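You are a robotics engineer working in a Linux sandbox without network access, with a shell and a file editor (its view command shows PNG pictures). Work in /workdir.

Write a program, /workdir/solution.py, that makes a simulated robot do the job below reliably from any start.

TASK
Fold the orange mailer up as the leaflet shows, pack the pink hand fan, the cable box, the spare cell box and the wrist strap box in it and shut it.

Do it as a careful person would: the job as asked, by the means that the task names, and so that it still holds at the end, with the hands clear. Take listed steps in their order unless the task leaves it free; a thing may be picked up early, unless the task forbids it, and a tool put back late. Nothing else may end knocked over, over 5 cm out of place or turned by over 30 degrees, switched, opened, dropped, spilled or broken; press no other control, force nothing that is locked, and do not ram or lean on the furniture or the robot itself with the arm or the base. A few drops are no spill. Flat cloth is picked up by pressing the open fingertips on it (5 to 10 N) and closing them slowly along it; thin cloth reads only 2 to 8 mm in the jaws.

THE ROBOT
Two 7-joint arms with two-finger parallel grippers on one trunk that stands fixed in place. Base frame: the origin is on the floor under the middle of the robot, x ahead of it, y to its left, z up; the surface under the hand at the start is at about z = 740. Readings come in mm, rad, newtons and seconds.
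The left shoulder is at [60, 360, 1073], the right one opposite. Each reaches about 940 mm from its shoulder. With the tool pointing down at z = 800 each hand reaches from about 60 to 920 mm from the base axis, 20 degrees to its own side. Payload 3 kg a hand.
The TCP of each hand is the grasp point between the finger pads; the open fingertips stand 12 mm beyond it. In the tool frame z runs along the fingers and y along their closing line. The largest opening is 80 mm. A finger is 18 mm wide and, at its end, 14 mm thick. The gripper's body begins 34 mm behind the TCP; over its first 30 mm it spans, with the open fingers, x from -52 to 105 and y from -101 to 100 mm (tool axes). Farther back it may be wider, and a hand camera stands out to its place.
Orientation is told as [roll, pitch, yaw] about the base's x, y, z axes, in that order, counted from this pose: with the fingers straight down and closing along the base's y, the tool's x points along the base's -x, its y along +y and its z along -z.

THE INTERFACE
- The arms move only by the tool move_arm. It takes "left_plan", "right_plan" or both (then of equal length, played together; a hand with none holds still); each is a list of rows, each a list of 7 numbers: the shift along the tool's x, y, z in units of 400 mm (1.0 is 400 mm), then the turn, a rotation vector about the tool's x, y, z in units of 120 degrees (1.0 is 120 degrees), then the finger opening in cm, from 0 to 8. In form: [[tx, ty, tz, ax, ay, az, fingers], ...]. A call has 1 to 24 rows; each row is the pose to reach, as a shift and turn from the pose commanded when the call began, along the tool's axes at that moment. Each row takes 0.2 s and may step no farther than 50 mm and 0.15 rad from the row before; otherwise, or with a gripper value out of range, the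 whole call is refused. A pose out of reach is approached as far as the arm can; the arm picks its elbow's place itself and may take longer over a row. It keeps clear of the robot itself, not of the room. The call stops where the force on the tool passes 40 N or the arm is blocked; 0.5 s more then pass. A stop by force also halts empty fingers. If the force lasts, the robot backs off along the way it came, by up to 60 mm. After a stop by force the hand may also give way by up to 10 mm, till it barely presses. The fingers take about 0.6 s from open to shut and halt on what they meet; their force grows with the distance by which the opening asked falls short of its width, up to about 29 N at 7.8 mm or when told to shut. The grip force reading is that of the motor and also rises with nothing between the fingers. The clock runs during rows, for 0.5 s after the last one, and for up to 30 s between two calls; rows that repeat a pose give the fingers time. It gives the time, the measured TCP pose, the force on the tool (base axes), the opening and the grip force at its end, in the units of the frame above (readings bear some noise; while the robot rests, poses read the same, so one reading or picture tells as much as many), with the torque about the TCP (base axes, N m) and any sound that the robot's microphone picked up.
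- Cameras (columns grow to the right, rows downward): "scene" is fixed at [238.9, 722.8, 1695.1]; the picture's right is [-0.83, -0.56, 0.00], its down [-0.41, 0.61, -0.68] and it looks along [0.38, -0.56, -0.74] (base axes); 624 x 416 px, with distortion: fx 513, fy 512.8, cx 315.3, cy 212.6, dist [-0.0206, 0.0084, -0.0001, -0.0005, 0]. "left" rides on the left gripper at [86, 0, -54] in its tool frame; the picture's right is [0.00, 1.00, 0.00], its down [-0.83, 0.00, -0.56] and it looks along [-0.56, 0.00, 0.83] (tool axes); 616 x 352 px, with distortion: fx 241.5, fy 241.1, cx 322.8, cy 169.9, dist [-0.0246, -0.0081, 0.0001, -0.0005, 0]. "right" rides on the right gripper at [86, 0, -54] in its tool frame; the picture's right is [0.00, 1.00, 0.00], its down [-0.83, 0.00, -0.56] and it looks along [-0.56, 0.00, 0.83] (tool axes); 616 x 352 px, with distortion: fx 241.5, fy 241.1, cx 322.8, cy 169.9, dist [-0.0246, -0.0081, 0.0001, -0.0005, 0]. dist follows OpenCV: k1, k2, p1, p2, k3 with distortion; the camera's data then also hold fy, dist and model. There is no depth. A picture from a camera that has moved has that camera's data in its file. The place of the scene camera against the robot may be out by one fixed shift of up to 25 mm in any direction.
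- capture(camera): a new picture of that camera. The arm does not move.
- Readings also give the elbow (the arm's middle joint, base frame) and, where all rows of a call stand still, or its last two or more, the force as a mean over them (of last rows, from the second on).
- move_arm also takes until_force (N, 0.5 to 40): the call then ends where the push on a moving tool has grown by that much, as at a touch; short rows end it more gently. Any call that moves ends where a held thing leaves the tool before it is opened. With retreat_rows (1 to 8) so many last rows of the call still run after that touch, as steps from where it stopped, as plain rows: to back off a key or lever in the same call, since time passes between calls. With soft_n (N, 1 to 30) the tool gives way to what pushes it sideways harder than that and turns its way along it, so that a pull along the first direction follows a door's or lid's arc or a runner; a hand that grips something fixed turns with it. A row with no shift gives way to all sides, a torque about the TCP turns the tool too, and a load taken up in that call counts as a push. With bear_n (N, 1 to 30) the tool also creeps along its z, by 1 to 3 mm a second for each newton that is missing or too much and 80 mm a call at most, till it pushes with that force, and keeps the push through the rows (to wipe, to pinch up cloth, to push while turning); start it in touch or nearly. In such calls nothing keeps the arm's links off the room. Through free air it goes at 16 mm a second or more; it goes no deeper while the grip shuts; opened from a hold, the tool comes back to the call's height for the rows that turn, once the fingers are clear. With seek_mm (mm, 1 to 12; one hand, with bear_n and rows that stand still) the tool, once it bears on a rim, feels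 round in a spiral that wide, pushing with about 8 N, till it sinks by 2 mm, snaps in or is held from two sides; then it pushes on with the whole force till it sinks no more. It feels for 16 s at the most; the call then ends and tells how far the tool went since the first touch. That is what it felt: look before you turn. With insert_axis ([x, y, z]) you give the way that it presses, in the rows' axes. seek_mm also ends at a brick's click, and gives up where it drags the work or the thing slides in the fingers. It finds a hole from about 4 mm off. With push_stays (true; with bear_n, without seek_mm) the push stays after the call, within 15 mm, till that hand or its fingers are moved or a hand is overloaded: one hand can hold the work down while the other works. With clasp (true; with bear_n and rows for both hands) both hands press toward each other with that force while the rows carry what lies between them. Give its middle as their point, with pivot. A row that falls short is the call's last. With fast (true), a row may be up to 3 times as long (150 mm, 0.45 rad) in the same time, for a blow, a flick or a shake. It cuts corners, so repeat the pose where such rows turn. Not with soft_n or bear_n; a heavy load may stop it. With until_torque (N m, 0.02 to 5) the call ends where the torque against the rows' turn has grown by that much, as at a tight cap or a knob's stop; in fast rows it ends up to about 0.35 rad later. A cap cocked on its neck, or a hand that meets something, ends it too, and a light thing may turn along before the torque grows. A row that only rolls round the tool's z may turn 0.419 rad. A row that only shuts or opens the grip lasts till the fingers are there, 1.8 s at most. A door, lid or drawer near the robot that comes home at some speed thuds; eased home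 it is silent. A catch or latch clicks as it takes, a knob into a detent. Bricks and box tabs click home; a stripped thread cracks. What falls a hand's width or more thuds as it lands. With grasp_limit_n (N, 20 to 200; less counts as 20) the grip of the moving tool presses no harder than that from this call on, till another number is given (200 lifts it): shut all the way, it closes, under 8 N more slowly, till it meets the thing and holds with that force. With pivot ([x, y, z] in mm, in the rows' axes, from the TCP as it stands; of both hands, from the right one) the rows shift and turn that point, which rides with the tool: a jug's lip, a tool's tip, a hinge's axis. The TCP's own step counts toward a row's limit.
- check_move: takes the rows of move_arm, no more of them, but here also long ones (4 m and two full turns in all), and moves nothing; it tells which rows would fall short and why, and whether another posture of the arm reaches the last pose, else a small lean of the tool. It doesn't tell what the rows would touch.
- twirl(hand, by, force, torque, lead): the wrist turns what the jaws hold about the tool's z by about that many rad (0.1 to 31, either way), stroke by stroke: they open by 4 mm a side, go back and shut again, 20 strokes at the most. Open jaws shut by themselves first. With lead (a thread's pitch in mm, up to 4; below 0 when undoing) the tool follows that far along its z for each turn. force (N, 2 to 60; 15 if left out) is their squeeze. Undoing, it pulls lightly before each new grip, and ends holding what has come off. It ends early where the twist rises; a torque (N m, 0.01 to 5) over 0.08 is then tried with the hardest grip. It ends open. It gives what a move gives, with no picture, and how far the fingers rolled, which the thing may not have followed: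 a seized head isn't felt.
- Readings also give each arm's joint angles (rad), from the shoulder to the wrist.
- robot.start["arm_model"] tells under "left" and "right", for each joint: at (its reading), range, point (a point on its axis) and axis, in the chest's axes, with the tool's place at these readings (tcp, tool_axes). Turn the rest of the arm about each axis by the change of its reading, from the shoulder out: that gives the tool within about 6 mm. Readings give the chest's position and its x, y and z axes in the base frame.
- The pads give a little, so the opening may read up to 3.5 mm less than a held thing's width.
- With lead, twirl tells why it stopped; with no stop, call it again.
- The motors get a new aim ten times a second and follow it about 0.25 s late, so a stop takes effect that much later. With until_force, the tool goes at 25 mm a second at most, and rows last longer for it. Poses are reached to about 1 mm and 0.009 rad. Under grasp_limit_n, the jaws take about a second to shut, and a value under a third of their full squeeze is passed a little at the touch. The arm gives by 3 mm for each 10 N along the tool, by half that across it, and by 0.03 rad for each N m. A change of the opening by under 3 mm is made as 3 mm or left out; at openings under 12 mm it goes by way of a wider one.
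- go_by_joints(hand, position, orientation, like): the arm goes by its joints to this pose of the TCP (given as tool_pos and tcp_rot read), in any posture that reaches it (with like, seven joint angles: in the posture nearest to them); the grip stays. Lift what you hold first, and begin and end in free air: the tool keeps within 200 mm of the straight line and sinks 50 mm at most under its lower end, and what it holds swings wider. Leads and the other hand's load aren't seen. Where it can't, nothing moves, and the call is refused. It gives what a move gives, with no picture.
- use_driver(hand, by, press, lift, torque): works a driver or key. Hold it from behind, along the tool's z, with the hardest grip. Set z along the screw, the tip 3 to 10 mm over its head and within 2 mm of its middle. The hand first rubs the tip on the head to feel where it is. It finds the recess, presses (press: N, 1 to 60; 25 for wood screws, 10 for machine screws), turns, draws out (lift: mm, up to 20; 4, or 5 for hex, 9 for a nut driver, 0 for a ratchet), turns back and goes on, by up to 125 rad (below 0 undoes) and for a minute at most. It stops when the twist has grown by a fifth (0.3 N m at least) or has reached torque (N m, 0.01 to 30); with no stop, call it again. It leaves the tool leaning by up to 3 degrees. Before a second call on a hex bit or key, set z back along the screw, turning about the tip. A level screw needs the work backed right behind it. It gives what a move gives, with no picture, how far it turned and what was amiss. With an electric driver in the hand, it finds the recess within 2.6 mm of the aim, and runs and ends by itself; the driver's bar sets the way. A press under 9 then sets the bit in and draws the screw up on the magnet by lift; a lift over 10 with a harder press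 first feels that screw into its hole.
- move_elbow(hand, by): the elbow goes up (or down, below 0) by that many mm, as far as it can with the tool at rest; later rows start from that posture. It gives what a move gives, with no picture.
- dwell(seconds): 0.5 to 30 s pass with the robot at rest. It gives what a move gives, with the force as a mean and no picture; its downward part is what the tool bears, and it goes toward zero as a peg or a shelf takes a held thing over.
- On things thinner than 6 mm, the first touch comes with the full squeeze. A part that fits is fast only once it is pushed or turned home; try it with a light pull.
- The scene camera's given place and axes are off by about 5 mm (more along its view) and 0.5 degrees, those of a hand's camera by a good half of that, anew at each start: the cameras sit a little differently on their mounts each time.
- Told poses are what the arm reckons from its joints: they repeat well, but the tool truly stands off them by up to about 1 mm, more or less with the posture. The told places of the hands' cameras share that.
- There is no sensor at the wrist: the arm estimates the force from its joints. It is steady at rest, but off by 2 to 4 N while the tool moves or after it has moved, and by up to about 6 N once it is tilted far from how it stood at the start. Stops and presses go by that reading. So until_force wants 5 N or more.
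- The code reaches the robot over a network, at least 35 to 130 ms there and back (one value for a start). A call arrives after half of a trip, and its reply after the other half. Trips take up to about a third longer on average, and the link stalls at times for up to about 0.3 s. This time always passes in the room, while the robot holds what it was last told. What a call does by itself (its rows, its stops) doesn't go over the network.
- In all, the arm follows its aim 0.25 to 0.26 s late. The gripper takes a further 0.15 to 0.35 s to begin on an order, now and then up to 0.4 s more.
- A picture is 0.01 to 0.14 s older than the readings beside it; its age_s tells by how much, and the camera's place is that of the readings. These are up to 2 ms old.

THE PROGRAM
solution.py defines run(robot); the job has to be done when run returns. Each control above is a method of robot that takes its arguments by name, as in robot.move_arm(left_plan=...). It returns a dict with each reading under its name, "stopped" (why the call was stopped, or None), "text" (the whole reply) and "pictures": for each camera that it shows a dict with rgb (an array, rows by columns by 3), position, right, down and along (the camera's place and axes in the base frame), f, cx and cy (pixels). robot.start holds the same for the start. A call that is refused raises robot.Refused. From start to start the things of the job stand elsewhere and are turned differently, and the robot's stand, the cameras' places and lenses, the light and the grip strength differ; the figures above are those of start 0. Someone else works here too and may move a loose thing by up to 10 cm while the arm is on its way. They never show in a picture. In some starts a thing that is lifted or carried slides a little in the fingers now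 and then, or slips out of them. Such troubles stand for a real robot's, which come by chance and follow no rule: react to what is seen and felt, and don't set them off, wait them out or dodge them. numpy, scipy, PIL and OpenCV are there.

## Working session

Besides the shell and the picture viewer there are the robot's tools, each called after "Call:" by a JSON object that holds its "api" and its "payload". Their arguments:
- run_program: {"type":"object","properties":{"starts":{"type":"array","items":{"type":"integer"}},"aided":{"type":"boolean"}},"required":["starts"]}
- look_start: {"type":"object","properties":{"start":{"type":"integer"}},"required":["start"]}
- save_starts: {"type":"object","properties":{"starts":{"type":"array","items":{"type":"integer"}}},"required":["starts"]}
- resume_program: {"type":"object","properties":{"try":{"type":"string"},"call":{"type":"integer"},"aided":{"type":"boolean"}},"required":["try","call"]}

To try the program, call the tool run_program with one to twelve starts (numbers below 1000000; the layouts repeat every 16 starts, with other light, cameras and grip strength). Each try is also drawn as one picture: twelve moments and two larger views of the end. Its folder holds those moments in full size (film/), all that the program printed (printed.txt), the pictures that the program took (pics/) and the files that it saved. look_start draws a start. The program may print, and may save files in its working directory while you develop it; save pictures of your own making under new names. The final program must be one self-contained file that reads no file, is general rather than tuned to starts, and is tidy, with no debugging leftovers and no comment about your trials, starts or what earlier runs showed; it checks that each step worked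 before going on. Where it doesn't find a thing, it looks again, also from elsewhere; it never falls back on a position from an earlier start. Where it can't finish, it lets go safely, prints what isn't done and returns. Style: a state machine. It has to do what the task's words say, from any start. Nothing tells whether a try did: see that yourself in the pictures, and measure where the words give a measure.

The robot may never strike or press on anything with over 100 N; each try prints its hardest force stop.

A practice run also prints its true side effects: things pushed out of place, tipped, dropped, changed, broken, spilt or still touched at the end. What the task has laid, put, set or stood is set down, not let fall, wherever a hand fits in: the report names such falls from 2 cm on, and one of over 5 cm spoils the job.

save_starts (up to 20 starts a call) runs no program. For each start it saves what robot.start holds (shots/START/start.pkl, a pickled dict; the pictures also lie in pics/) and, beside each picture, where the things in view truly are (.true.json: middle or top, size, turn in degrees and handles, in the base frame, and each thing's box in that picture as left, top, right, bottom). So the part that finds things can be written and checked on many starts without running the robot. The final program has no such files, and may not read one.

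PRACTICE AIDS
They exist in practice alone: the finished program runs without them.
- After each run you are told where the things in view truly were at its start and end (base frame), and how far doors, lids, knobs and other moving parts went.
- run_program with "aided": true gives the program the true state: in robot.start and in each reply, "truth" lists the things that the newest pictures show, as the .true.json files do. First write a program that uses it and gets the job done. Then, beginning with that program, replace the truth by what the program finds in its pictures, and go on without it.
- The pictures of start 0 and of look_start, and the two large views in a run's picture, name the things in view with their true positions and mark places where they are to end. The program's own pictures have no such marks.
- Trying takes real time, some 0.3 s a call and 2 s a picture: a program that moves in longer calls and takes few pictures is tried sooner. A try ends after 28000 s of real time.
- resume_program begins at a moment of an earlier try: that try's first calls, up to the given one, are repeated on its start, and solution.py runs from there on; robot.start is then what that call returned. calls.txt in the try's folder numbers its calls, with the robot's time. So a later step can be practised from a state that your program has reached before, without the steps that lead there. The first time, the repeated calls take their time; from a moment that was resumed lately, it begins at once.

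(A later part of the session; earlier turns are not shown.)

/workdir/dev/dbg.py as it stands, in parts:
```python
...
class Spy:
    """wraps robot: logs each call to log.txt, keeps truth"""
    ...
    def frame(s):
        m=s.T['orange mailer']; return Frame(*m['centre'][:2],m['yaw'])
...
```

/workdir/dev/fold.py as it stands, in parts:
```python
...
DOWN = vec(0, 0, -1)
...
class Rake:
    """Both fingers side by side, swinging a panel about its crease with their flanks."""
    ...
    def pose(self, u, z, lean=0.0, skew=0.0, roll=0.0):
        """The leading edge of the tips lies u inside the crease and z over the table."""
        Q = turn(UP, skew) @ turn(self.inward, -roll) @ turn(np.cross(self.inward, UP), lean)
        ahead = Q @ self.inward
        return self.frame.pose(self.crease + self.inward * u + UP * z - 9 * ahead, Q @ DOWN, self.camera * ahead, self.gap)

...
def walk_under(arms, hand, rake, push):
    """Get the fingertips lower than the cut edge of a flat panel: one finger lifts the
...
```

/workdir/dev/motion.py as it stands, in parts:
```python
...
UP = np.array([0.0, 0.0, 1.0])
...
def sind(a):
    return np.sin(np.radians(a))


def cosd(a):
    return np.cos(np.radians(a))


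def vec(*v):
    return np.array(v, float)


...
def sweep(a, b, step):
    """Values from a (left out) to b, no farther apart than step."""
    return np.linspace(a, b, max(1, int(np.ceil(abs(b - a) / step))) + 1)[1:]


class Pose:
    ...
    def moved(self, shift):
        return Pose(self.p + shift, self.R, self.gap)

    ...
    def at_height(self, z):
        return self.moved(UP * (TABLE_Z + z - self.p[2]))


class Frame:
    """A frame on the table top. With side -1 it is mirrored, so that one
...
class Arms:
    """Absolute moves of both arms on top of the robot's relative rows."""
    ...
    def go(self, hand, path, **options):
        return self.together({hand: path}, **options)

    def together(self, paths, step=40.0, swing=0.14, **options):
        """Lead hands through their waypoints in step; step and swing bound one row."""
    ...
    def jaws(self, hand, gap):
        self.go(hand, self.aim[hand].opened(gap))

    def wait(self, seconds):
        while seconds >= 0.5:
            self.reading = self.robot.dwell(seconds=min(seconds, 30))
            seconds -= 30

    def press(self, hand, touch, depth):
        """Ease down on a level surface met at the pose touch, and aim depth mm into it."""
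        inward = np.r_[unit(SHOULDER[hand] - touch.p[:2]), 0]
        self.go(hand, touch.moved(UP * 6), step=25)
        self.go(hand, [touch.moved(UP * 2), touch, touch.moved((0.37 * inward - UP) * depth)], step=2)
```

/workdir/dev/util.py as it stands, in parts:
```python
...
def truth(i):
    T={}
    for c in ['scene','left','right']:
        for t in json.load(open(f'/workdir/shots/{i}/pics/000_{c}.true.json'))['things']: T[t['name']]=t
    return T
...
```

```bash
cd /workdir; cat dev/motion.py dev/fold.py dev/dbg.py dev/shape.py; cat solution.py
```

```text
import numpy as np
from scipy.spatial.transform import Rotation

HANDS = ("left", "right")
TABLE_Z = 740.0
TIP = 12.0                                   # fingertips beyond the TCP
SHOULDER = {"left": np.array([60.0, 360.0]), "right": np.array([60.0, -360.0])}
TOOL_DOWN = np.diag([-1.0, 1.0, -1.0])
UP = np.array([0.0, 0.0, 1.0])


class StepFailed(Exception):
    """A step did not have its effect; the state machine decides what follows."""


def sind(a):
    return np.sin(np.radians(a))


def cosd(a):
    return np.cos(np.radians(a))


def vec(*v):
    return np.array(v, float)


def unit(v):
    return np.asarray(v, float) / np.linalg.norm(v)


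def turn(axis, degrees):
    return Rotation.from_rotvec(unit(axis) * np.radians(degrees)).as_matrix()


def wrap(degrees, period=360.0):
    return (degrees + period / 2) % period - period / 2


def sweep(a, b, step):
    """Values from a (left out) to b, no farther apart than step."""
    return np.linspace(a, b, max(1, int(np.ceil(abs(b - a) / step))) + 1)[1:]


class Pose:
    """A TCP pose in the base frame, with the opening of the jaws in mm."""

    def __init__(self, p, R, gap):
        self.p, self.R, self.gap = np.array(p, float), R, float(gap)

    def moved(self, shift):
        return Pose(self.p + shift, self.R, self.gap)

    def opened(self, gap):
        return Pose(self.p, self.R, gap)

    def at_height(self, z):
        return self.moved(UP * (TABLE_Z + z - self.p[2]))


class Frame:
    """A frame on the table top. With side -1 it is mirrored, so that one
    description of a fold serves both halves of the mailer and both hands."""

    def __init__(self, x, y, yaw, side=1):
        self.x, self.y, self.yaw, self.side = x, y, yaw, side
        self.origin = vec(x, y, TABLE_Z)
        self.axes = turn(UP, yaw) @ np.diag([side, 1.0, 1.0])
        self.worker, self.helper = HANDS[::-side]

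    def on(self, side):
        return Frame(self.x, self.y, self.yaw, side)

    def point(self, p):
        return self.origin + np.asarray(p, float) @ self.axes.T

    def direction(self, d):
        return self.axes @ np.asarray(d, float)

    def local(self, p):
        return (np.asarray(p, float) - self.origin) @ self.axes

    def pose(self, p, fingers, camera, gap, across=0.0, along=TIP):
        """The pose whose tool point (0, across, along) lies at p."""
        z = unit(self.direction(fingers))
        x = self.direction(camera)
        x = unit(x - z * (x @ z))
        R = np.column_stack([x, np.cross(z, x), z])
        return Pose(self.point(p) - R @ vec(0, self.side * across, along), R, gap)


class Arms:
    """Absolute moves of both arms on top of the robot's relative rows."""

    def __init__(self, robot):
        self.robot, self.reading = robot, robot.start
        self.aim = {hand: self.pose(hand) for hand in HANDS}
        self.sounds = []

    def pose(self, hand):
        R = Rotation.from_euler("xyz", self.reading[hand + "_tcp_rot"]).as_matrix() @ TOOL_DOWN
        return Pose(self.reading[hand + "_tool_pos"], R, np.clip(self.gap(hand), 0, 80))

    def gap(self, hand):
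        return self.reading[hand + "_grip_width"]

    def force(self, hand):
        return np.array(self.reading[hand + "_contact_force"])

    def go(self, hand, path, **options):
        return self.together({hand: path}, **options)

    def together(self, paths, step=40.0, swing=0.14, **options):
        """Lead hands through their waypoints in step; step and swing bound one row."""
        paths = {h: p if isinstance(p, list) else [p] for h, p in paths.items()}
        rows = {h: [self.aim[h]] for h in paths}
        for i in range(max(map(len, paths.values()))):
            legs = {h: (rows[h][-1], p[min(i, len(p) - 1)]) for h, p in paths.items()}
            turns = {h: Rotation.from_matrix(a.R.T @ b.R).as_rotvec() for h, (a, b) in legs.items()}
            count = max(max(np.linalg.norm(b.p - a.p) / step, np.linalg.norm(turns[h]) / swing)
                        for h, (a, b) in legs.items())
            for t in sweep(0, 1, 1 / max(count, 1)):
                for h, (a, b) in legs.items():
                    R = a.R @ Rotation.from_rotvec(turns[h] * t).as_matrix()
                    rows[h].append(Pose(a.p + (b.p - a.p) * t, R, b.gap))
        for first in range(1, max(map(len, rows.values())), 24):
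            self._play({h: r[first:first + 24] for h, r in rows.items()}, options)

    def _play(self, rows, options):
        plans = {}
        for hand, poses in rows.items():
            a = self.aim[hand]
            plans[hand + "_plan"] = [
                np.r_[a.R.T @ (b.p - a.p) / 400,
                      Rotation.from_matrix(a.R.T @ b.R).as_rotvec() / np.radians(120),
                      b.gap / 10].tolist() for b in poses]
        self.reading = self.robot.move_arm(**plans, **options)
        self.aim.update({hand: poses[-1] for hand, poses in rows.items()})
        if self.reading["stopped"]:
            for hand in HANDS:
                self.aim[hand] = self.pose(hand).opened(self.aim[hand].gap)
            raise StepFailed(self.reading["stopped"])

    def jaws(self, hand, gap):
        self.go(hand, self.aim[hand].opened(gap))

    def wait(self, seconds):
        while seconds >= 0.5:
            self.reading = self.robot.dwell(seconds=min(seconds, 30))
            seconds -= 30

    def press(self, hand, touch, depth):
        """Ease down on a level surface met at the pose touch, and aim depth mm into it."""
        inward = np.r_[unit(SHOULDER[hand] - touch.p[:2]), 0]
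        self.go(hand, touch.moved(UP * 6), step=25)
        self.go(hand, [touch.moved(UP * 2), touch, touch.moved((0.37 * inward - UP) * depth)], step=2)
from motion import *
DOWN = vec(0, 0, -1)
CARD = 3.0


class Rake:
    """Both fingers side by side, swinging a panel about its crease with their flanks."""

    def __init__(self, frame, crease, inward, length, camera=-1, gap=50):
        self.frame, self.crease, self.inward = frame, vec(*crease, 0), vec(*inward, 0)
        self.length, self.camera, self.gap = length, camera, gap

    def pose(self, u, z, lean=0.0, skew=0.0, roll=0.0):
        """The leading edge of the tips lies u inside the crease and z over the table."""
        Q = turn(UP, skew) @ turn(self.inward, -roll) @ turn(np.cross(self.inward, UP), lean)
        ahead = Q @ self.inward
        return self.frame.pose(self.crease + self.inward * u + UP * z - 9 * ahead, Q @ DOWN, self.camera * ahead, self.gap)

    def at(self, angle, lean, depth, push=0.0):
        """The pose that holds the panel at this angle, the tips depth mm past its free edge."""
        out, inner = vec(-cosd(angle), sind(angle)), vec(sind(angle), cosd(angle))
        edge = vec(0, CARD / 2) + out * self.length - inner * CARD / 2
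        slope = min(lean, 90 - angle)
        return self.pose(*(edge + depth * vec(sind(slope), -cosd(slope)) + push * vec(cosd(lean), sind(lean))), lean)


def walk_under(arms, hand, rake, push):
    """Get the fingertips lower than the cut edge of a flat panel: one finger lifts the
    edge a little by friction, the other steps in beside it. Returns the shift felt."""
    inward, u = rake.frame.direction(rake.inward), -rake.length
    skew, roll = np.degrees(vec(4.0, 7.0) / (rake.gap + 28))
    arms.go(hand, rake.pose(u - 10, 6, 0, skew), step=25)
    idle = arms.force(hand)
    arms.go(hand, [rake.pose(u - 10, z, 0, skew) for z in (2, -2)], step=1.2)
    level = arms.pose(hand).p[2] + 0.4
    z = floor = level - TABLE_Z - TIP
    arms.go(hand, [rake.pose(u - 10, z, 0, skew), rake.pose(u - 1, z, 0, skew)], step=2.5)
    u -= 1
    for _ in range(7):
        lack = push + (arms.force(hand) - idle) @ inward
        z -= arms.pose(hand).p[2] - level
        if lack < 1.0:
            break
        u += min(3.0, lack / 2.2)
        arms.go(hand, rake.pose(u, z, 0, skew), step=1.5)
    else:
        raise StepFailed("the fingers found no edge to push on")
    felt = (arms.pose(hand).p - rake.pose(-rake.length - 1.3, 0).p) @ inward
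    arms.go(hand, [rake.pose(u, z + 3.5, 0, skew, roll), rake.pose(u + 2, z + 3.5, 0, 0, roll),
                   rake.pose(u + 0.5, z + 3.5, 0, -skew, roll), rake.pose(u + 3, z + 7.5, 12, -skew),
                   rake.pose(u + 4.5, z + 7.5, 14)], step=2)
    if (idle - arms.force(hand)) @ inward < 0.4 * push:
        raise StepFailed("the edge slipped off the fingers")
    return inward * felt + UP * floor
import numpy as np
from motion import *
import shape
SH={'left ':'L','right ':'R','outer wall':'out','inner wall':'in','wall top':'top','front ear':'fe','back ear':'be','front wall':'F','back wall':'B','lid wing':'w','tuck flap':'tuck','orange mailer ':''}
def short(n):
    for a,b in SH.items(): n=n.replace(a,b)
    return n
LIM=[[-2.86,2.86],[-1.73,1.73],[-2.86,2.86],[0.105,3.037],[-2.86,2.86],[-0.576,3.124],[-3.648,2.077]]
STD=('clock','left_','right_','chest','left joints allow','right joints allow')
class Spy:
    """wraps robot: logs each call to log.txt, keeps truth"""
    def __init__(s,robot):
        s.r=robot; s.start=robot.start; s.T={}; s.A={}; s.n=0; s.f=open('log.txt','w'); s.tag=''; s.M=None; s.lastM=''; s.warn=''; s.quiet=False; s.last=robot.start; s.note(robot.start,'start',HANDS)
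    def note(s,r,name,hands):
        ch=[]
        for t in r.get('truth') or []:
            s.T[t['name']]=t
            if 'now' in t:
                k=short(t['name'])
                if abs(t['now']-s.A.get(k,0))>0.9: ch.append(f"{k}={t['now']:.0f}"); s.A[k]=t['now']
        o=f"{s.n} {s.tag} "; s.tag=''
        m=s.T.get('orange mailer')
        if m: s.M=Frame(*m['centre'][:2],m['yaw'])
        if name=='capture':
            if ch: print(o+'cap '+' '.join(ch),file=s.f,flush=True)
            return
        M=s.M or Frame(0,0,0)
        for h in hands:
            o+=f"{h[0]}{np.round(M.local(r[h+'_tool_pos']),1).tolist()}F{np.round(r[h+'_contact_force']@M.axes).astype(int).tolist()}g{r[h+'_grip_width']:.0f} "
        if m:
            ms=f"M{[int(v) for v in m['centre']]}{m['yaw']:.0f}t{m['tilt']} ".replace('742]','741]')
            if ms!=s.lastM: o+=ms; s.lastM=ms
        o+=' '.join(sorted(ch))+s.warn; s.warn=''
        for h in hands:
            for i,q in enumerate(r[h+'_joint angles']):
                lo,hi=LIM[i]
                if min(q-lo,hi-q)<0.12: o+=f' {h[0]}J{i+1}={q:.2f}'
        o+=' '.join(' !'+l[:150] for l in r['text'].split('\n') if l and not l.startswith(STD))
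        print(o.replace(', ',','),file=s.f,flush=True)
    def __getattr__(s,name):
        def call(**kw):
            if name=='move_arm': s.clear(kw)
            r=getattr(s.r,name)(**kw); s.n+=1
            if 'left_tool_pos' in r: s.last=r
            if name!='check_move': s.note(r,name,[h for h in HANDS if h+'_plan' in kw or kw.get('hand')==h] or HANDS)
            return r
        return call
    def frame(s):
        m=s.T['orange mailer']; return Frame(*m['centre'][:2],m['yaw'])
    def clear(s,kw):
        n=len(kw.get('left_plan') or kw.get('right_plan')); best=(1e9,''); low=(1e9,'')
        for i in sorted(set(list(range(0,n,2))+[n-1])):
            P={}
            for h in HANDS:
                R=Rotation.from_euler('xyz',s.last[h+'_tcp_rot']).as_matrix()@TOOL_DOWN; p=np.array(s.last[h+'_tool_pos']); g=s.last[h+'_grip_width']
                if h+'_plan' in kw:
                    w=np.array(kw[h+'_plan'][i]); p=p+R@w[:3]*400; R=R@Rotation.from_rotvec(w[3:6]*np.radians(120)).as_matrix(); g=w[6]*10
                    low=min(low,shape.lowest(Pose(p,R,g)))
                P[h]=Pose(p,R,g)
            best=min(best,shape.between(P['left'],P['right']))
        if best[0]<15: s.warn+=f' HH{best[0]:.0f}:{best[1]}'
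        if low[0]<12: s.warn+=f' LOW{low[0]:.0f}:{low[1]}'
import numpy as np, itertools
# tool-frame boxes (lo,hi)
def parts(gap):
    g=gap/2
    return {'f+':((-9,g,-10),(9,g+16,12)),'f-':((-9,-g-16,-10),(9,-g,12)),'F+':((-10,g,-34),(10,g+26,-10)),'F-':((-10,-g-26,-34),(10,-g,-10)),
     'body':((-22,-101,-60),(22,101,-34)),'Body':((-31,-101,-105),(31,101,-60)),'block':((-52,-18,-85),(-30,18,-45)),'cam':((75,-16,-77),(105,16,-47)),'stalk':((30,-8,-85),(75,8,-60)),
     'wrist':((-48,-48,-290),(48,48,-105)),'pilot':((-28,-100,-155),(28,100,-125))}
def pts(lo,hi):
    ax=[np.linspace(a,b,max(2,int((b-a)/14)+2)) for a,b in zip(lo,hi)]
    P=np.array(list(itertools.product(*ax))); on=((P==lo)|(P==hi)).sum(1)
    return P[on>=2]
_c={}
def cloud(gap):
    gap=int(round(gap/5)*5)
    if gap not in _c:
        L=[(n,pts(np.array(a,float),np.array(b,float))) for n,(a,b) in parts(gap).items()]
        _c[gap]=(np.vstack([p for _,p in L]),np.concatenate([[n]*len(p) for n,p in L]))
    return _c[gap]
def sdf(P,lo,hi):
    d=np.maximum(np.asarray(lo)-P,P-np.asarray(hi))
    return np.linalg.norm(np.maximum(d,0),axis=-1)+np.minimum(d.max(-1),0)
def between(a,b):
    best=(1e9,'')
    if np.linalg.norm(a.p-b.p)>450: return best
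    for u,v,f in ((a,b,0),(b,a,1)):
        P,N=cloud(u.gap); Q=(P@u.R.T+u.p-v.p)@v.R
        for n,(lo,hi) in parts(v.gap).items():
            d=sdf(Q,lo,hi); i=d.argmin()
            if d[i]<best[0]: best=(d[i],f"{n}/{N[i]}" if f else f"{N[i]}/{n}")
    return best
def lowest(a):
    P,N=cloud(a.gap); z=(P@a.R.T+a.p)[:,2]-740; z[np.char.startswith(N,'f')|np.char.startswith(N,'F')]=1e3
    return z.min(),N[z.argmin()]
import sys
sys.path.insert(0,'/workdir/dev')
from dbg import *
from fold import *
def run(robot):
    spy=Spy(robot); arms=Arms(spy); spy.dwell(seconds=.5); F=spy.frame(); h='right'
    try:
        arms.aim[h].gap=0
        G=Frame(505,-10,-90)
        arms.go(h,G.pose((0,-69,48),DOWN,(1,0,0),0),step=12,swing=0.06)
        F=spy.frame()
        hold=F.pose((-55,222,3),DOWN,(-1,0,0),80)
        arms.go('left',[F.pose((-250,150,150),DOWN,(-1,0,0),80),hold.moved(UP*50)]); arms.press('left',hold,12)
        arms.jaws(h,40)
        F=spy.frame()
        K=Rake(F,(102.3,222),(-1,0),62.7,camera=1,gap=15)
        spy.tag='back'
        arms.go(h,[arms.aim[h].at_height(120),F.pose((250,0,120),DOWN,(0,-1,0),15),K.pose(-140,100),K.pose(-73,40)])
        off=walk_under(arms,h,K,12)
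        def at(a,p=0): return K.at(a,np.interp(a,[11,28],[14,35]),np.interp(a,[11,40],[6,14]),p+np.interp(a,[11,30],[5,2])).moved(off)
        arms.go(h,[at(a) for a in sweep(11,34,5)]+[at(a) for a in sweep(34,22,6)]+[K.pose(-60,9,25)])
        hold0=F.pose((-30,-42,3+9*sind(10)),(0,-sind(10),-cosd(10)),(0,-1,0),80)
        arms.go('left',[hold.moved(UP*90),hold0.moved(UP*90)])
        arms.press('left',hold0,11)
        def peg(a,r,X,tilt=75):
            d=1.5+14*abs(sind(a))+9*abs(cosd(a))*sind(tilt)
            return F.pose((X,69+r*cosd(a)+d*sind(a),1.5+r*sind(a)-d*cosd(a)),(-sind(tilt),0,-cosd(tilt)),(-cosd(tilt),0,sind(tilt)),0)
        def P(a): return peg(a,np.interp(a,[90,135],[153,125]),np.interp(a,[4,8,13,18,24,40],[158,155,146,134,122,125]),np.interp(a,[4,8,13,20],[27,48,62,75]))
        for a0,a1 in ((4,8),(8,13),(13,18),(18,25),(25,60),(60,90)): arms.go(h,[P(a) for a in sweep(a0,a1,2 if a1<30 else 5)])
        arms.wait(8)
        arms.go(h,[P(a) for a in sweep(90,40,10)])
        hold=F.pose((-225,0,3+9*sind(10)),(sind(10),0,-cosd(10)),(-1,0,0),80)
        arms.go('left',[hold0.moved(UP*90),hold.moved(UP*90)]); arms.press('left',hold,13)
        if spy.A['B']<35: return
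        for a0,a1 in ((40,70),(70,90),(90,120),(120,138)): arms.go(h,[P(a) for a in sweep(a0,a1,6)])
        for a0,a1 in ((138,144),(144,149)): arms.go(h,[P(a) for a in sweep(a0,a1,1)])
        spy.capture(camera='scene')
        arms.wait(12)
        arms.go(h,[P(a) for a in sweep(149,72,8)])
        spy.capture(camera='scene')
    except StepFailed as e: print(e)
```

View /workdir/start0/pics/000_scene.png

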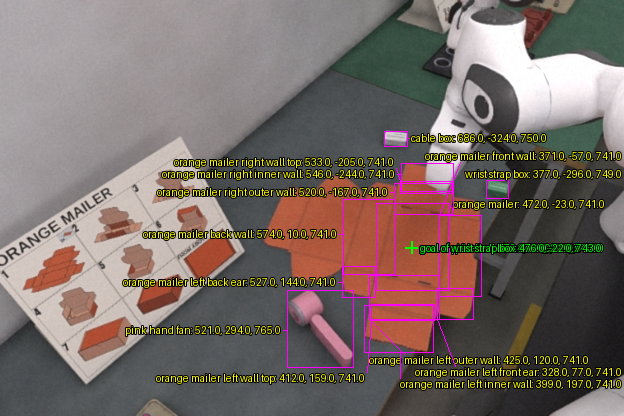

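```bash
cd /workdir; ls v; cat dev/lay.py dev/util.py dev/l dev/mont.py; cat runs/019_start1/solution.py; cat runs/026_start1/log.txt
```

```text
a.png
leaf.png
m.png
o.png
scenes0.png
scenes1.png
from util import *
ims=[]
for i in range(16):
    s=start(i); p=s['pictures']['scene']
    im=ortho(p,(0,0,740),(0,-1,0),(1,0,0),(-750,750),(0,1200),res=4)
    for x in range(0,1201,200): cv2.line(im,(0,(1200-x)//4),(6,(1200-x)//4),(0,255,255),1)
    cv2.circle(im,(750//4,(1200-500)//4),3,(0,255,0),-1)
    m=truth(i)['orange mailer']
    cv2.putText(im,f"{i} {m['centre'][:2]} {m['yaw']}",(10,15),0,0.45,(0,255,255),1)
    ims.append(im)
cv2.imwrite('/workdir/v/a.png',np.vstack([np.hstack(ims[k*4:k*4+4]) for k in range(4)]))
import json,pickle,numpy as np,cv2
def truth(i):
    T={}
    for c in ['scene','left','right']:
        for t in json.load(open(f'/workdir/shots/{i}/pics/000_{c}.true.json'))['things']: T[t['name']]=t
    return T
def start(i): return pickle.load(open(f'/workdir/shots/{i}/start.pkl','rb'))
def project(p,P):
    P=np.asarray(P,float)-np.asarray(p['position'])
    z=P@np.asarray(p['along']); x=P@np.asarray(p['right'])/z; y=P@np.asarray(p['down'])/z
    k1,k2,p1,p2,k3=p['dist']; r2=x*x+y*y
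    bad=(z<=1)|(r2>3.2)
    s=1+k1*r2+k2*r2*r2+k3*r2**3
    xd=x*s+2*p1*x*y+p2*(r2+2*x*x); yd=y*s+p1*(r2+2*y*y)+2*p2*x*y
    u=p['f']*xd+p['cx']; v=p['fy']*yd+p['cy']
    return np.stack([np.where(bad,-1e4,u),np.where(bad,-1e4,v)],-1)
def ortho(p,org,ex,ey,xr,yr,res=1.0):
    xs=np.arange(xr[0],xr[1],res); ys=np.arange(yr[1],yr[0],-res)
    X,Y=np.meshgrid(xs,ys)
    P=np.asarray(org)+X[...,None]*np.asarray(ex)+Y[...,None]*np.asarray(ey)
    uv=project(p,P).astype(np.float32)
    return cv2.remap(np.ascontiguousarray(p['rgb'][...,::-1]),uv[...,0],uv[...,1],cv2.INTER_CUBIC)
def loadpic(path):
    p=json.load(open(path.replace('.png','.json'))); p['rgb']=cv2.imread(path)[...,::-1].copy(); 
    for k in ('position','right','down','along','dist'): p[k]=np.array(p[k],float)
    return p
#!/bin/bash
# show the log of the last run
cd /workdir; d=$(ls -d runs/*|tail -1); echo $d; tail -n ${1:-200} $d/log.txt
import sys,cv2,glob,numpy as np
# usage: mont.py cols scale files...
cols=int(sys.argv[1]); sc=float(sys.argv[2]); fs=sys.argv[3:]
ims=[]
for f in fs:
    im=cv2.imread(f); im=cv2.resize(im,None,fx=sc,fy=sc,interpolation=cv2.INTER_CUBIC if sc>1 else cv2.INTER_AREA)
    cv2.putText(im,f.split('/')[-1][:-4],(3,14),0,0.5,(0,255,255),1); ims.append(im)
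H=max(i.shape[0] for i in ims); W=max(i.shape[1] for i in ims)
rows=(len(ims)+cols-1)//cols
M=np.zeros((rows*H,cols*W,3),np.uint8)
for k,im in enumerate(ims): M[k//cols*H:k//cols*H+im.shape[0],k%cols*W:k%cols*W+im.shape[1]]=im
cv2.imwrite('/workdir/v/m.png',M)
import sys
sys.path.insert(0,'/workdir/dev')
from dbg import *
from fold import *
def run(robot):
    spy=Spy(robot); arms=Arms(spy); F=spy.frame()
    try:
        hold=F.pose((-15,38,3+9*sind(32)),(0,-sind(32),-cosd(32)),(0,-1,0),80)
        K=Rake(F,(5,-69),(0,1),75); h='right'
        arms.together({'left':hold.moved(UP*40),'right':K.pose(-85,40,skew=3)})
        arms.press('left',hold,12)
        off=walk_under(arms,h,K,13)
        def at(a): return K.at(a,np.interp(a,[10,28,100,140],[14,35,35,40]),np.interp(a,[10,40],[6,14]),np.interp(a,[10,30],[5,2])).moved(off)
        arms.go(h,[at(a) for a in sweep(10,60,5)]+[at(a) for a in sweep(60,146,8)])
        arms.wait(12)
        arms.go(h,[at(a) for a in sweep(146,70,10)])
        spy.tag='handle';F=spy.frame()
        def grip(F,g): return F.pose((0,-69,48),DOWN,(1,0,0),g)
        arms.together({'left':[hold.moved(UP*100),F.pose((-300,0,200),DOWN,(0,-1,0),80)],'right':[at(70).moved(UP*60),grip(F,50).moved(UP*60)]})
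        arms.go(h,grip(F,50),step=20); arms.jaws(h,0)
        G=Frame(485,-20,-105)
        arms.go(h,grip(G,0),step=12,swing=0.06)
        arms.jaws(h,40)
        F=spy.frame()
        K=Rake(F,(30,69),(0,-1),276,camera=1)
        hold=F.pose((-200,0,3),DOWN,(-1,0,0),80)
        hold0=F.pose((20,30,3+9*sind(15)),(0,sind(15),-cosd(15)),(0,-1,0),80)
        hold0=F.pose((20,55,3),DOWN,(0,-1,0),80)
        spy.tag='back'
        arms.go(h,[arms.aim[h].at_height(140),K.pose(-286,128,skew=3),K.pose(-286,40,skew=3)])
        arms.go('left',[hold0.moved(UP*110)])
        arms.press('left',hold0,9)
        off=walk_under(arms,h,K,7)
        def at(a): return K.at(a,np.interp(a,[2,10,60,120],[14,5,5,30]),np.interp(a,[2,40],[6,20]),np.interp(a,[2,20],[4,6])).moved(off)
        for a0,a1 in ((2,10),(10,25),(25,50)): arms.go(h,[at(a) for a in sweep(a0,a1,3)])
        arms.go('left',[hold0.moved(UP*100),hold.moved(UP*100)]); arms.press('left',hold,12)
        for a0,a1 in ((50,90),(90,120),(120,140),(140,150),(150,156),(156,162)): arms.go(h,[at(a) for a in sweep(a0,a1,5)])
        spy.capture(camera='scene')
        arms.wait(12)
        arms.go(h,[at(a) for a in sweep(162,75,8)])
        spy.capture(camera='scene')
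    except StepFailed as e: print(e)
0  l[-312.3,-40.5,212.0]F[-1,1,0]g80 r[0.5,-69.1,60.4]F[-1,1,0]g2 M[485,-20,741]-105t0 F=90
1  l[-312.0,-41.6,212.0]F[-1,1,0]g80 r[0.7,-69.9,60.3]F[-2,2,0]g2 M[486,-20,741]-105t0 
2  r[0.7,-68.3,60.1]F[-2,-3,6]g2 M[504,-10,741]-91t0 F=90
3  l[-53.0,222.8,65.8]F[0,0,1]g80 M[505,-11,741]-90t0 
4  l[-52.3,222.7,22.3]F[0,2,-1]g80 
5  l[-52.7,222.5,15.2]F[0,2,16]g80 
6  r[-0.9,-68.4,59.1]F[0,0,0]g40 F=84
7 back r[251.7,184.7,112.9]F[-1,0,1]g16 
8  r[185.6,222.2,50.3]F[-1,1,0]g16 
9  r[184.4,222.6,16.0]F[-1,0,0]g16 
10  r[184.5,222.0,12.2]F[1,-4,10]g15 
11  r[179.1,222.8,12.5]F[6,-1,4]g15 
12  r[178.7,222.9,12.4]F[9,-1,4]g15 
13  r[178.7,222.9,12.4]F[10,-2,5]g15 
14  r[178.5,222.9,12.4]F[11,-1,4]g15 
15  r[177.6,221.6,15.9]F[10,-2,1]g16 M[505,-10,741]-90t0 Rw=11
16  r[177.0,221.0,15.0]F[1,-3,4]g15 Rw=13
17  l[-27.9,-38.1,107.2]F[1,2,0]g80 M[504,-9,741]-90t0 Rw=12
18  l[-27.3,-38.2,22.7]F[0,0,0]g80 
19  l[-27.3,-38.5,16.1]F[3,2,21]g80 
20  r[171.0,218.0,19.4]F[0,0,-2]g0 M[505,-8,741]-89t0 Rw=22 LOW11:block
21  r[165.6,217.6,27.9]F[2,2,-2]g0 B=2 Rw=27 LOW3:block
22  r[153.7,215.6,38.3]F[2,2,-3]g0 Rw=44 lid=1 LOW3:block
23  r[141.6,211.0,53.5]F[2,1,-2]g0 B=6 Rw=61 lid=3 LOW4:block
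24  r[143.6,158.6,126.1]F[0,2,-2]g0 B=0 Rw=29 lid=-0
25  r[141.7,82.1,156.4]F[-1,0,0]g0 
26  l[-27.4,-38.7,16.1]F[0,1,22]g80 r[141.7,82.3,156.3]F[0,0,0]g0 
27  r[143.8,193.9,87.6]F[0,-1,-1]g0 
28  l[-223.5,4.3,106.9]F[-1,0,-1]g80 
29  l[-223.3,3.1,22.4]F[-1,1,0]g80 
30  l[-223.5,3.1,16.2]F[1,3,28]g80 
```

```bash
cd /workdir/dev; python3 lay.py; python3 -c "
from util import *
for i in range(16):
    T=truth(i)
    print(i,[(k.split()[-2][:3]+k.split()[-1][:3] if ' ' in k else k,[int(a) for a in v['centre'][:2]],int(v.get('yaw',0))) for k,v in T.items() if 'centre' in v and (k=='orange mailer' or 'mailer ' not in k)])
"
```

```text
0 [('oramai', [472, -23], -72), ('hanfan', [521, 294], -18), ('cabbox', [686, -324], 23), ('celbox', [523, -380], 20), ('strbox', [377, -296], 16)]
1 [('oramai', [543, -7], -86), ('hanfan', [473, 368], 31), ('cabbox', [439, -328], -8), ('celbox', [602, -362], 18), ('strbox', [810, -205], 50)]
2 [('oramai', [527, -2], -83), ('hanfan', [553, 292], 5), ('cabbox', [605, -384], 115), ('celbox', [510, -324], -164), ('strbox', [711, -302], 172)]
3 [('oramai', [529, -70], -80), ('hanfan', [519, 318], 23), ('cabbox', [405, -319], 150), ('celbox', [495, -412], -121), ('strbox', [686, -330], -100)]
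4 [('oramai', [568, -195], 26), ('hanfan', [511, 243], -5), ('cabbox', [355, -462], -136), ('celbox', [483, -420], 161), ('strbox', [550, -507], -84)]
5 [('oramai', [456, -127], -53), ('hanfan', [479, 262], -13), ('cabbox', [478, -395], 32), ('celbox', [384, -424], 145), ('strbox', [610, -498], -165)]
6 [('oramai', [535, -44], -117), ('hanfan', [511, 290], -20), ('cabbox', [484, -512], 135), ('celbox', [584, -453], 48), ('strbox', [388, -394], -59)]
7 [('oramai', [437, -15], -116), ('hanfan', [506, 347], 24), ('cabbox', [532, -436], 131), ('celbox', [432, -381], -42), ('strbox', [533, -353], -120)]
8 [('oramai', [449, -10], -107), ('hanfan', [357, 358], 38), ('cabbox', [349, -369], -157), ('celbox', [522, -360], 44), ('strbox', [585, -467], 107)]
9 [('oramai', [528, -112], 47), ('hanfan', [613, 361], 32), ('cabbox', [598, -365], 81), ('celbox', [684, -410], 109), ('strbox', [705, -336], -9)]
10 [('oramai', [533, 34], -73), ('hanfan', [520, 448], -6), ('cabbox', [483, -345], -144), ('celbox', [638, -340], -91), ('strbox', [762, -208], 129)]
11 [('oramai', [523, -93], -105), ('hanfan', [519, 312], 13), ('cabbox', [595, -372], -109), ('celbox', [446, -511], -49), ('strbox', [572, -454], 133)]
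12 [('oramai', [598, 13], -32), ('hanfan', [634, 424], 5), ('cabbox', [476, -212], 137), ('celbox', [567, -235], 168), ('strbox', [692, -299], -134)]
13 [('oramai', [695, -172], 66), ('hanfan', [522, 263], -37), ('cabbox', [438, -464], -165), ('celbox', [740, -499], -100), ('strbox', [646, -516], 93)]
14 [('oramai', [415, -29], -78), ('hanfan', [422, 288], -11), ('cabbox', [707, -285], -163), ('celbox', [678, -427], -146), ('strbox', [438, -384], 53)]
15 [('oramai', [503, -149], -69), ('hanfan', [370, 307], 25), ('cabbox', [518, -533], 19), ('celbox', [410, -436], -143), ('strbox', [590, -476], -78)]
```

View /workdir/v/a.png

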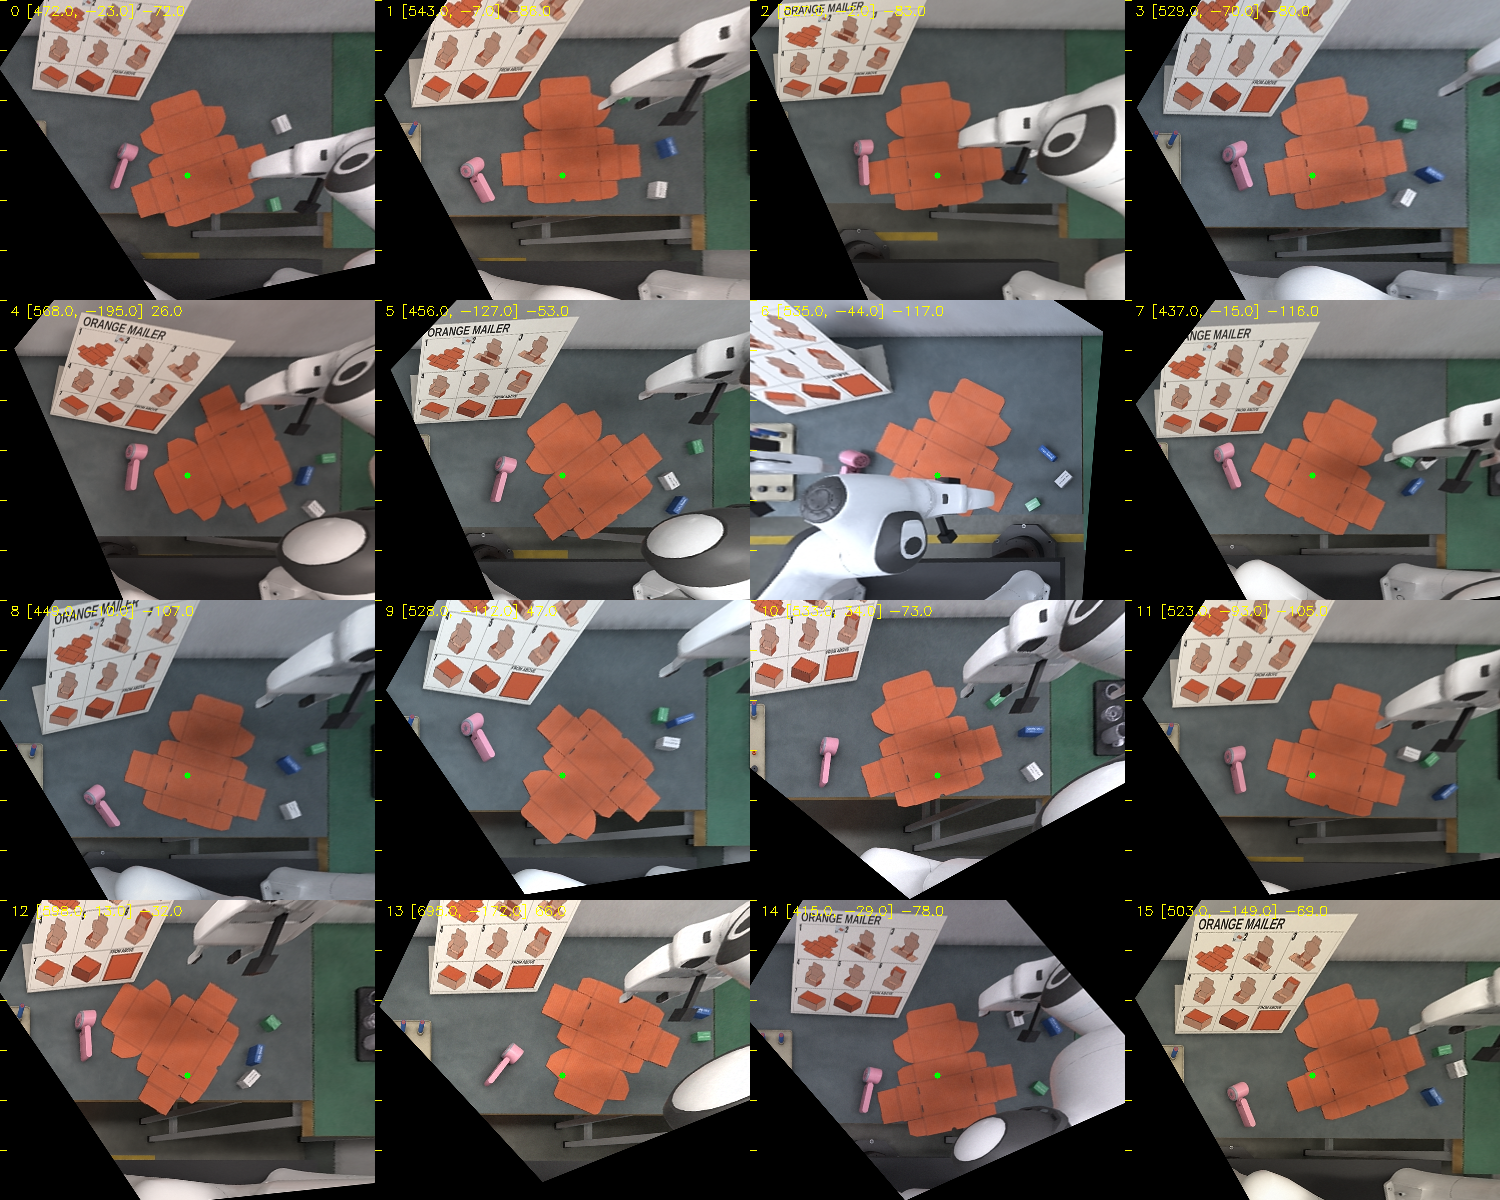

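```bash
cd /workdir
python3 - <<'E'
s=open('dev/fold.py').read()
s=s.replace("def walk_under(arms, hand, rake, push):","def walk_under(arms, hand, rake, push, lean=14):").replace("z + 7.5, 12, -skew)","z + 7.5, 0.85 * lean, -skew)").replace("z + 7.5, 14)]","z + 7.5, lean)]")
open('dev/fold.py','w').write(s)
E
cat > solution.py <<'E'
import sys
sys.path.insert(0,'/workdir/dev')
from dbg import *
from fold import *
def run(robot):
    spy=Spy(robot); arms=Arms(spy); spy.dwell(seconds=.5); F=spy.frame(); h='right'
    try:
        arms.aim[h].gap=0
        G=Frame(400,0,-105)
        arms.go(h,G.pose((0,-69,48),DOWN,(1,0,0),0),step=12,swing=0.06)
        F=spy.frame()
        hold=F.pose((-20,192,3+9*sind(22)),(0,sind(22),-cosd(22)),(0,-1,0),80)
        arms.go('left',[F.pose((-250,150,150),DOWN,(0,-1,0),80)])
        pin=F.pose((-200,0,3),DOWN,(-1,0,0),80)
        arms.go('left',pin.moved(UP*50)); arms.press('left',pin,6)
        arms.jaws(h,40)
        F=spy.frame()
        K=Rake(F,(20,278.7),(0,-1),66,camera=-1)
        arms.together({h:[arms.aim[h].at_height(120),F.pose((120,300,120),DOWN,(1,0,0),50),K.pose(-76,40)],'left':[pin.moved(UP*100),pin.moved(UP*110),hold.moved(UP*80)]})
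        arms.press('left',hold,12)
        spy.tag='tuck'
        off=walk_under(arms,h,K,13,8)
        def at(a): return K.at(a,np.interp(a,[11,40,80,120],[8,14,25,32]),np.interp(a,[11,40],[5,12]),np.interp(a,[11,30],[6,3])).moved(off)
        for a0,a1 in ((11,20),(20,40),(40,80),(80,122)): arms.go(h,[at(a) for a in sweep(a0,a1,4 if a1<50 else 8)])
        arms.wait(10)
        arms.go(h,[at(a) for a in sweep(122,55,8)])
        spy.capture(camera='scene')
        F=spy.frame()
        def grip(F,chi,psi,g,X=-40):
            e=vec(0,cosd(psi),sind(psi))
            return F.pose(vec(X,69+209.4*cosd(chi),1.5+209.4*sind(chi))+39*e,-e,(1,0,0),g)
        arms.together({h:[at(55).moved(UP*60),grip(F,0,80,50).moved(UP*60)],'left':[hold.moved(UP*100),F.pose((-300,0,150),DOWN,(-1,0,0),80)]})
        arms.go(h,grip(F,0,80,50),step=20); arms.jaws(h,0)
        G=Frame(505,-10,-90)
        arms.go(h,grip(G,0,80,0),step=12,swing=0.06)
        spy.capture(camera='scene');F=spy.frame()
        hold=F.pose((-181,0,3+9*sind(23)),(sind(23),0,-cosd(23)),(-1,0,0),60)
        arms.go('left',hold.moved(UP*50)); arms.press('left',hold,12)
        spy.tag='back'
        def sw(c): return grip(G,c,np.interp(c,[0,70,146],[80,150,160]),0)
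        for a0,a1 in ((0,15),(15,40),(40,70),(70,100),(100,125),(125,140),(140,147)): arms.go(h,[sw(a) for a in sweep(a0,a1,4)]); spy.capture(camera='scene')
        arms.wait(12)
        arms.go(h,[sw(a) for a in sweep(147,86,5)])
        arms.jaws(h,80)
        spy.capture(camera='scene')
    except StepFailed as e: print(e)
E
```

```text
(no output)
```

Call:
{"api": "resume_program", "payload": {"try": "019_start1", "call": 17, "aided": true}}

```text
start 1: the program ran to its end; ended at 143 s after 51 calls; force stops 0; side effects: sample box flap is still touched; sample box left side is still touched; sample box left roll is still touched; picture: runs/027_start1/film.png
truly, at the start (base frame, mm): orange mailer middle [543.0, -7.0, 741.0], turned -86.0 degrees; pink hand fan middle [473.0, 368.0, 765.0], turned 31.0 degrees; orange mailer inside top [547.0, -7.0, 743.0], turned -86.0 degrees; cable box middle [439.0, -328.0, 750.0], turned -8.0 degrees; spare cell box middle [602.0, -362.0, 752.0], turned 18.0 degrees; wrist strap box middle [810.0, -205.0, 749.0], turned 50.0 degrees; orange mailer left outer wall middle [534.0, 144.0, 741.0], turned to 0.0 degrees (shut 90.0, open 0.0); orange mailer left back ear middle [639.0, 141.0, 741.0], turned to 0.0 degrees (shut 90.0, open 0.0); orange mailer left wall top middle [531.0, 185.0, 741.0], turned to 0.0 degrees (shut 90.0, open 0.0); orange mailer left inner wall middle [529.0, 225.0, 741.0], turned to 0.0 degrees (shut 90.0, open 0.0); orange mailer left front ear middle [429.0, 128.0, 741.0], turned to -0.0 degrees (shut 90.0, open 0.0); orange mailer left lid wing middle [747.0, 136.0, 741.0], turned to 0.0 degrees (shut 90.0, open 0.0); orange mailer back wall middle [649.0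, 0.0, 741.0], turned to -0.0 degrees (shut 90.0, open 0.0); orange mailer front wall middle [437.0, -13.0, 741.0], turned to 0.0 degrees (shut 90.0, open 0.0); orange mailer lid middle [754.0, 6.0, 741.0], turned to -0.0 degrees (shut 90.0, open 0.0); orange mailer right inner wall middle [557.0, -239.0, 741.0], turned to 0.0 degrees (shut 90.0, open 0.0)
truly, at the end (base frame, mm): orange mailer middle [454.0, -2.0, 742.0], turned -97.0 degrees; pink hand fan middle [473.0, 368.0, 765.0], turned 31.0 degrees; orange mailer inside top [458.0, -3.0, 743.0], turned -97.0 degrees; cable box middle [439.0, -328.0, 750.0], turned -8.0 degrees; wrist strap box middle [810.0, -205.0, 749.0], turned 50.0 degrees; orange mailer left wall top middle [478.0, 188.0, 741.0], turned to 0.4 degrees (shut 90.0, open 0.0); orange mailer left outer wall middle [473.0, 148.0, 741.0], turned to -0.0 degrees (shut 90.0, open 0.0); orange mailer left inner wall middle [483.0, 228.0, 742.0], turned to 0.1 degrees (shut 90.0, open 0.0); orange mailer tuck flap middle [535.0, -12.0, 977.0], turned to 42.1 degrees (shut 90.0, open 0.0); orange mailer left front ear middle [398.0, 147.0, 777.0], turned to -0.9 degrees (shut 90.0, open 0.0); orange mailer left back ear middle [547.0, 129.0, 777.0], turned to -1.1 degrees (shut 90.0, open 0.0); orange mailer lid middle [544.0, -14.0, 882.0], turned to 1.4 degrees (shut 90.0, open 0.0); orange mailer left lid wing middle [561.0, 116.0, 883.0], turned to -0.5 degrees (shut 90.0, open 0.0); orange mailer right lid wing middle [528.0, -143.0, 883.0], turned to 0.2 degrees (shut 90.0, open 0.0); orange mailer front wall middle [381.0, 7.0, 778.0], turned to 82.8 degrees (shut 90.0, open 0.0); orange mailer back wall middle [528.0, -12.0, 779.0],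 turned to 80.4 degrees (shut 90.0, open 0.0)
truly, parts that move: orange mailer left outer wall turns from 90 (shut) to 0 (open) degrees: 0 at the start, -1.5 to 0.1 on the way, -0 at the end; orange mailer left back ear turns from 90 (shut) to 0 (open) degrees: 0 at the start, -7 to 0.1 on the way, -1.1 at the end; orange mailer left wall top turns from 90 (shut) to 0 (open) degrees: 0 at the start, -0.1 to 1.4 on the way, 0.4 at the end; orange mailer left inner wall turns from 90 (shut) to 0 (open) degrees: 0 at the start, 0 to 0.2 on the way, 0.1 at the end; orange mailer left front ear turns from 90 (shut) to 0 (open) degrees: -0 at the start, -0.9 to -0 on the way, -0.9 at the end; orange mailer left lid wing turns from 90 (shut) to 0 (open) degrees: 0 at the start, -0.5 to 0.1 on the way, -0.5 at the end; orange mailer back wall turns from 90 (shut) to 0 (open) degrees: -0 at the start, -0.1 to 139.4 on the way, 80.4 at the end; orange mailer front wall turns from 90 (shut) to 0 (open) degrees: 0 at the start, 0 to 90.1 on the way, 82.8 at the end
```

```bash
cd /workdir; dev/l
```

```text
runs/027_start1
0  l[-312.3,-40.5,212.0]F[-1,1,0]g80 r[0.5,-69.1,60.4]F[-1,1,0]g2 M[485,-20,741]-105t0 F=90
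1  l[-312.0,-41.6,212.0]F[-1,1,0]g80 r[0.7,-69.9,60.3]F[-2,2,0]g2 M[486,-20,741]-105t0 
2  r[0.0,-68.4,60.5]F[-1,1,1]g2 M[400,0,741]-105t0 
3  l[-248.9,149.9,162.3]F[-1,-1,1]g80 M[400,1,741]-105t0 
4  l[-198.4,0.4,65.7]F[-2,1,-1]g80 
5  l[-198.5,0.2,22.0]F[0,0,0]g80 
6  l[-198.0,0.4,15.2]F[0,2,16]g80 
7  r[0.8,-68.7,60.4]F[0,0,0]g40 F=84
8  l[-33.9,172.5,101.2]F[-2,0,0]g80 r[29.0,358.2,57.4]F[-1,0,0]g50 
9  l[-19.1,189.2,98.7]F[-1,1,-1]g80 r[21.2,364.1,49.5]F[-2,1,1]g50 
10  l[-18.6,188.7,24.9]F[-2,1,0]g80 
11  l[-18.8,188.1,17.4]F[0,4,18]g80  LOW11:cam
12 tuck r[20.1,363.6,16.2]F[0,1,1]g50 
13  r[20.2,363.3,12.5]F[1,-3,8]g50 
14  r[21.1,357.4,12.4]F[-2,10,2]g50 
15  r[22.4,357.8,12.9]F[-3,12,-1]g50 M[399,2,741]-105t0 
16  r[22.4,357.8,13.0]F[-2,12,-1]g50 
17  r[22.7,357.4,12.7]F[-3,13,0]g50 
18  r[18.7,357.1,19.2]F[1,15,0]g50 M[398,3,741]-106t0 tuck=8
19  r[18.5,355.8,27.7]F[-1,15,0]g50 tuck=16
20  r[18.8,347.7,45.9]F[1,15,5]g50 tuck=34
21  r[17.1,305.1,62.0]F[1,5,0]g50 tuck=78
22  r[17.4,267.7,56.1]F[-1,5,2]g50 tuck=119
23  l[-20.2,188.4,17.2]F[0,-2,19]g80 r[17.6,267.4,55.8]F[-2,4,3]g50 
24  r[16.5,327.0,52.2]F[-1,0,1]g50 tuck=70
26  l[-299.6,-0.4,162.2]F[-1,1,0]g80 r[-39.2,287.3,110.6]F[1,1,0]g50 
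27  r[-39.8,287.7,50.3]F[0,1,1]g50 
28  r[-37.2,287.3,50.2]F[1,1,0]g3 M[399,5,741]-106t0 tuck=80
29  r[-36.5,288.2,50.2]F[0,1,1]g3 M[454,-2,741]-97t0 F=83 !right hand out of reach,approached as far as the arm can: row 7 (row 7: the arm is stretched; short by 10.0 mm and 0.017 rad)
31  l[-184.4,-0.1,68.5]F[-1,0,1]g60 
32  l[-184.8,-0.1,24.0]F[1,0,1]g60 
33  l[-185.5,-0.0,16.9]F[5,5,29]g60  LOW8:cam
34 back r[-36.3,267.2,104.7]F[-4,1,-1]g3 M[455,-2,741]-97t0 B=10 Ltop=1 lid=7 tuck=77
36  r[-35.6,205.8,179.1]F[-1,2,-2]g3 M[454,-2,741]-97t0 B=32 Lout=-2 lid=12 tuck=76
38  r[-36.2,98.2,223.1]F[-2,1,-3]g3 B=63
39  cap Lout=-0
40  r[-36.8,-10.8,229.6]F[-1,2,-3]g3 B=95 lid=8 tuck=51
42  r[-37.2,-96.1,192.5]F[-1,1,-2]g3 B=121 lid=6 tuck=30
44  r[-37.4,-137.1,154.1]F[1,2,-2]g3 B=135 tuck=17
45  cap Lbe=-1
46  r[-37.3,-151.4,133.3]F[0,5,-2]g3 B=138 Lbe=-4 lid=13 tuck=10
48  l[-185.8,-0.2,16.9]F[4,5,29]g60 r[-37.7,-152.4,133.0]F[-1,3,-2]g3 B=139 Lbe=-7 lid=11
49  r[-36.8,40.0,234.1]F[-2,-1,0]g3 B=84 Lbe=-1 lid=2 tuck=65
50  r[-36.6,40.9,233.7]F[-2,-1,-3]g80 B=80 lid=1 tuck=42
```

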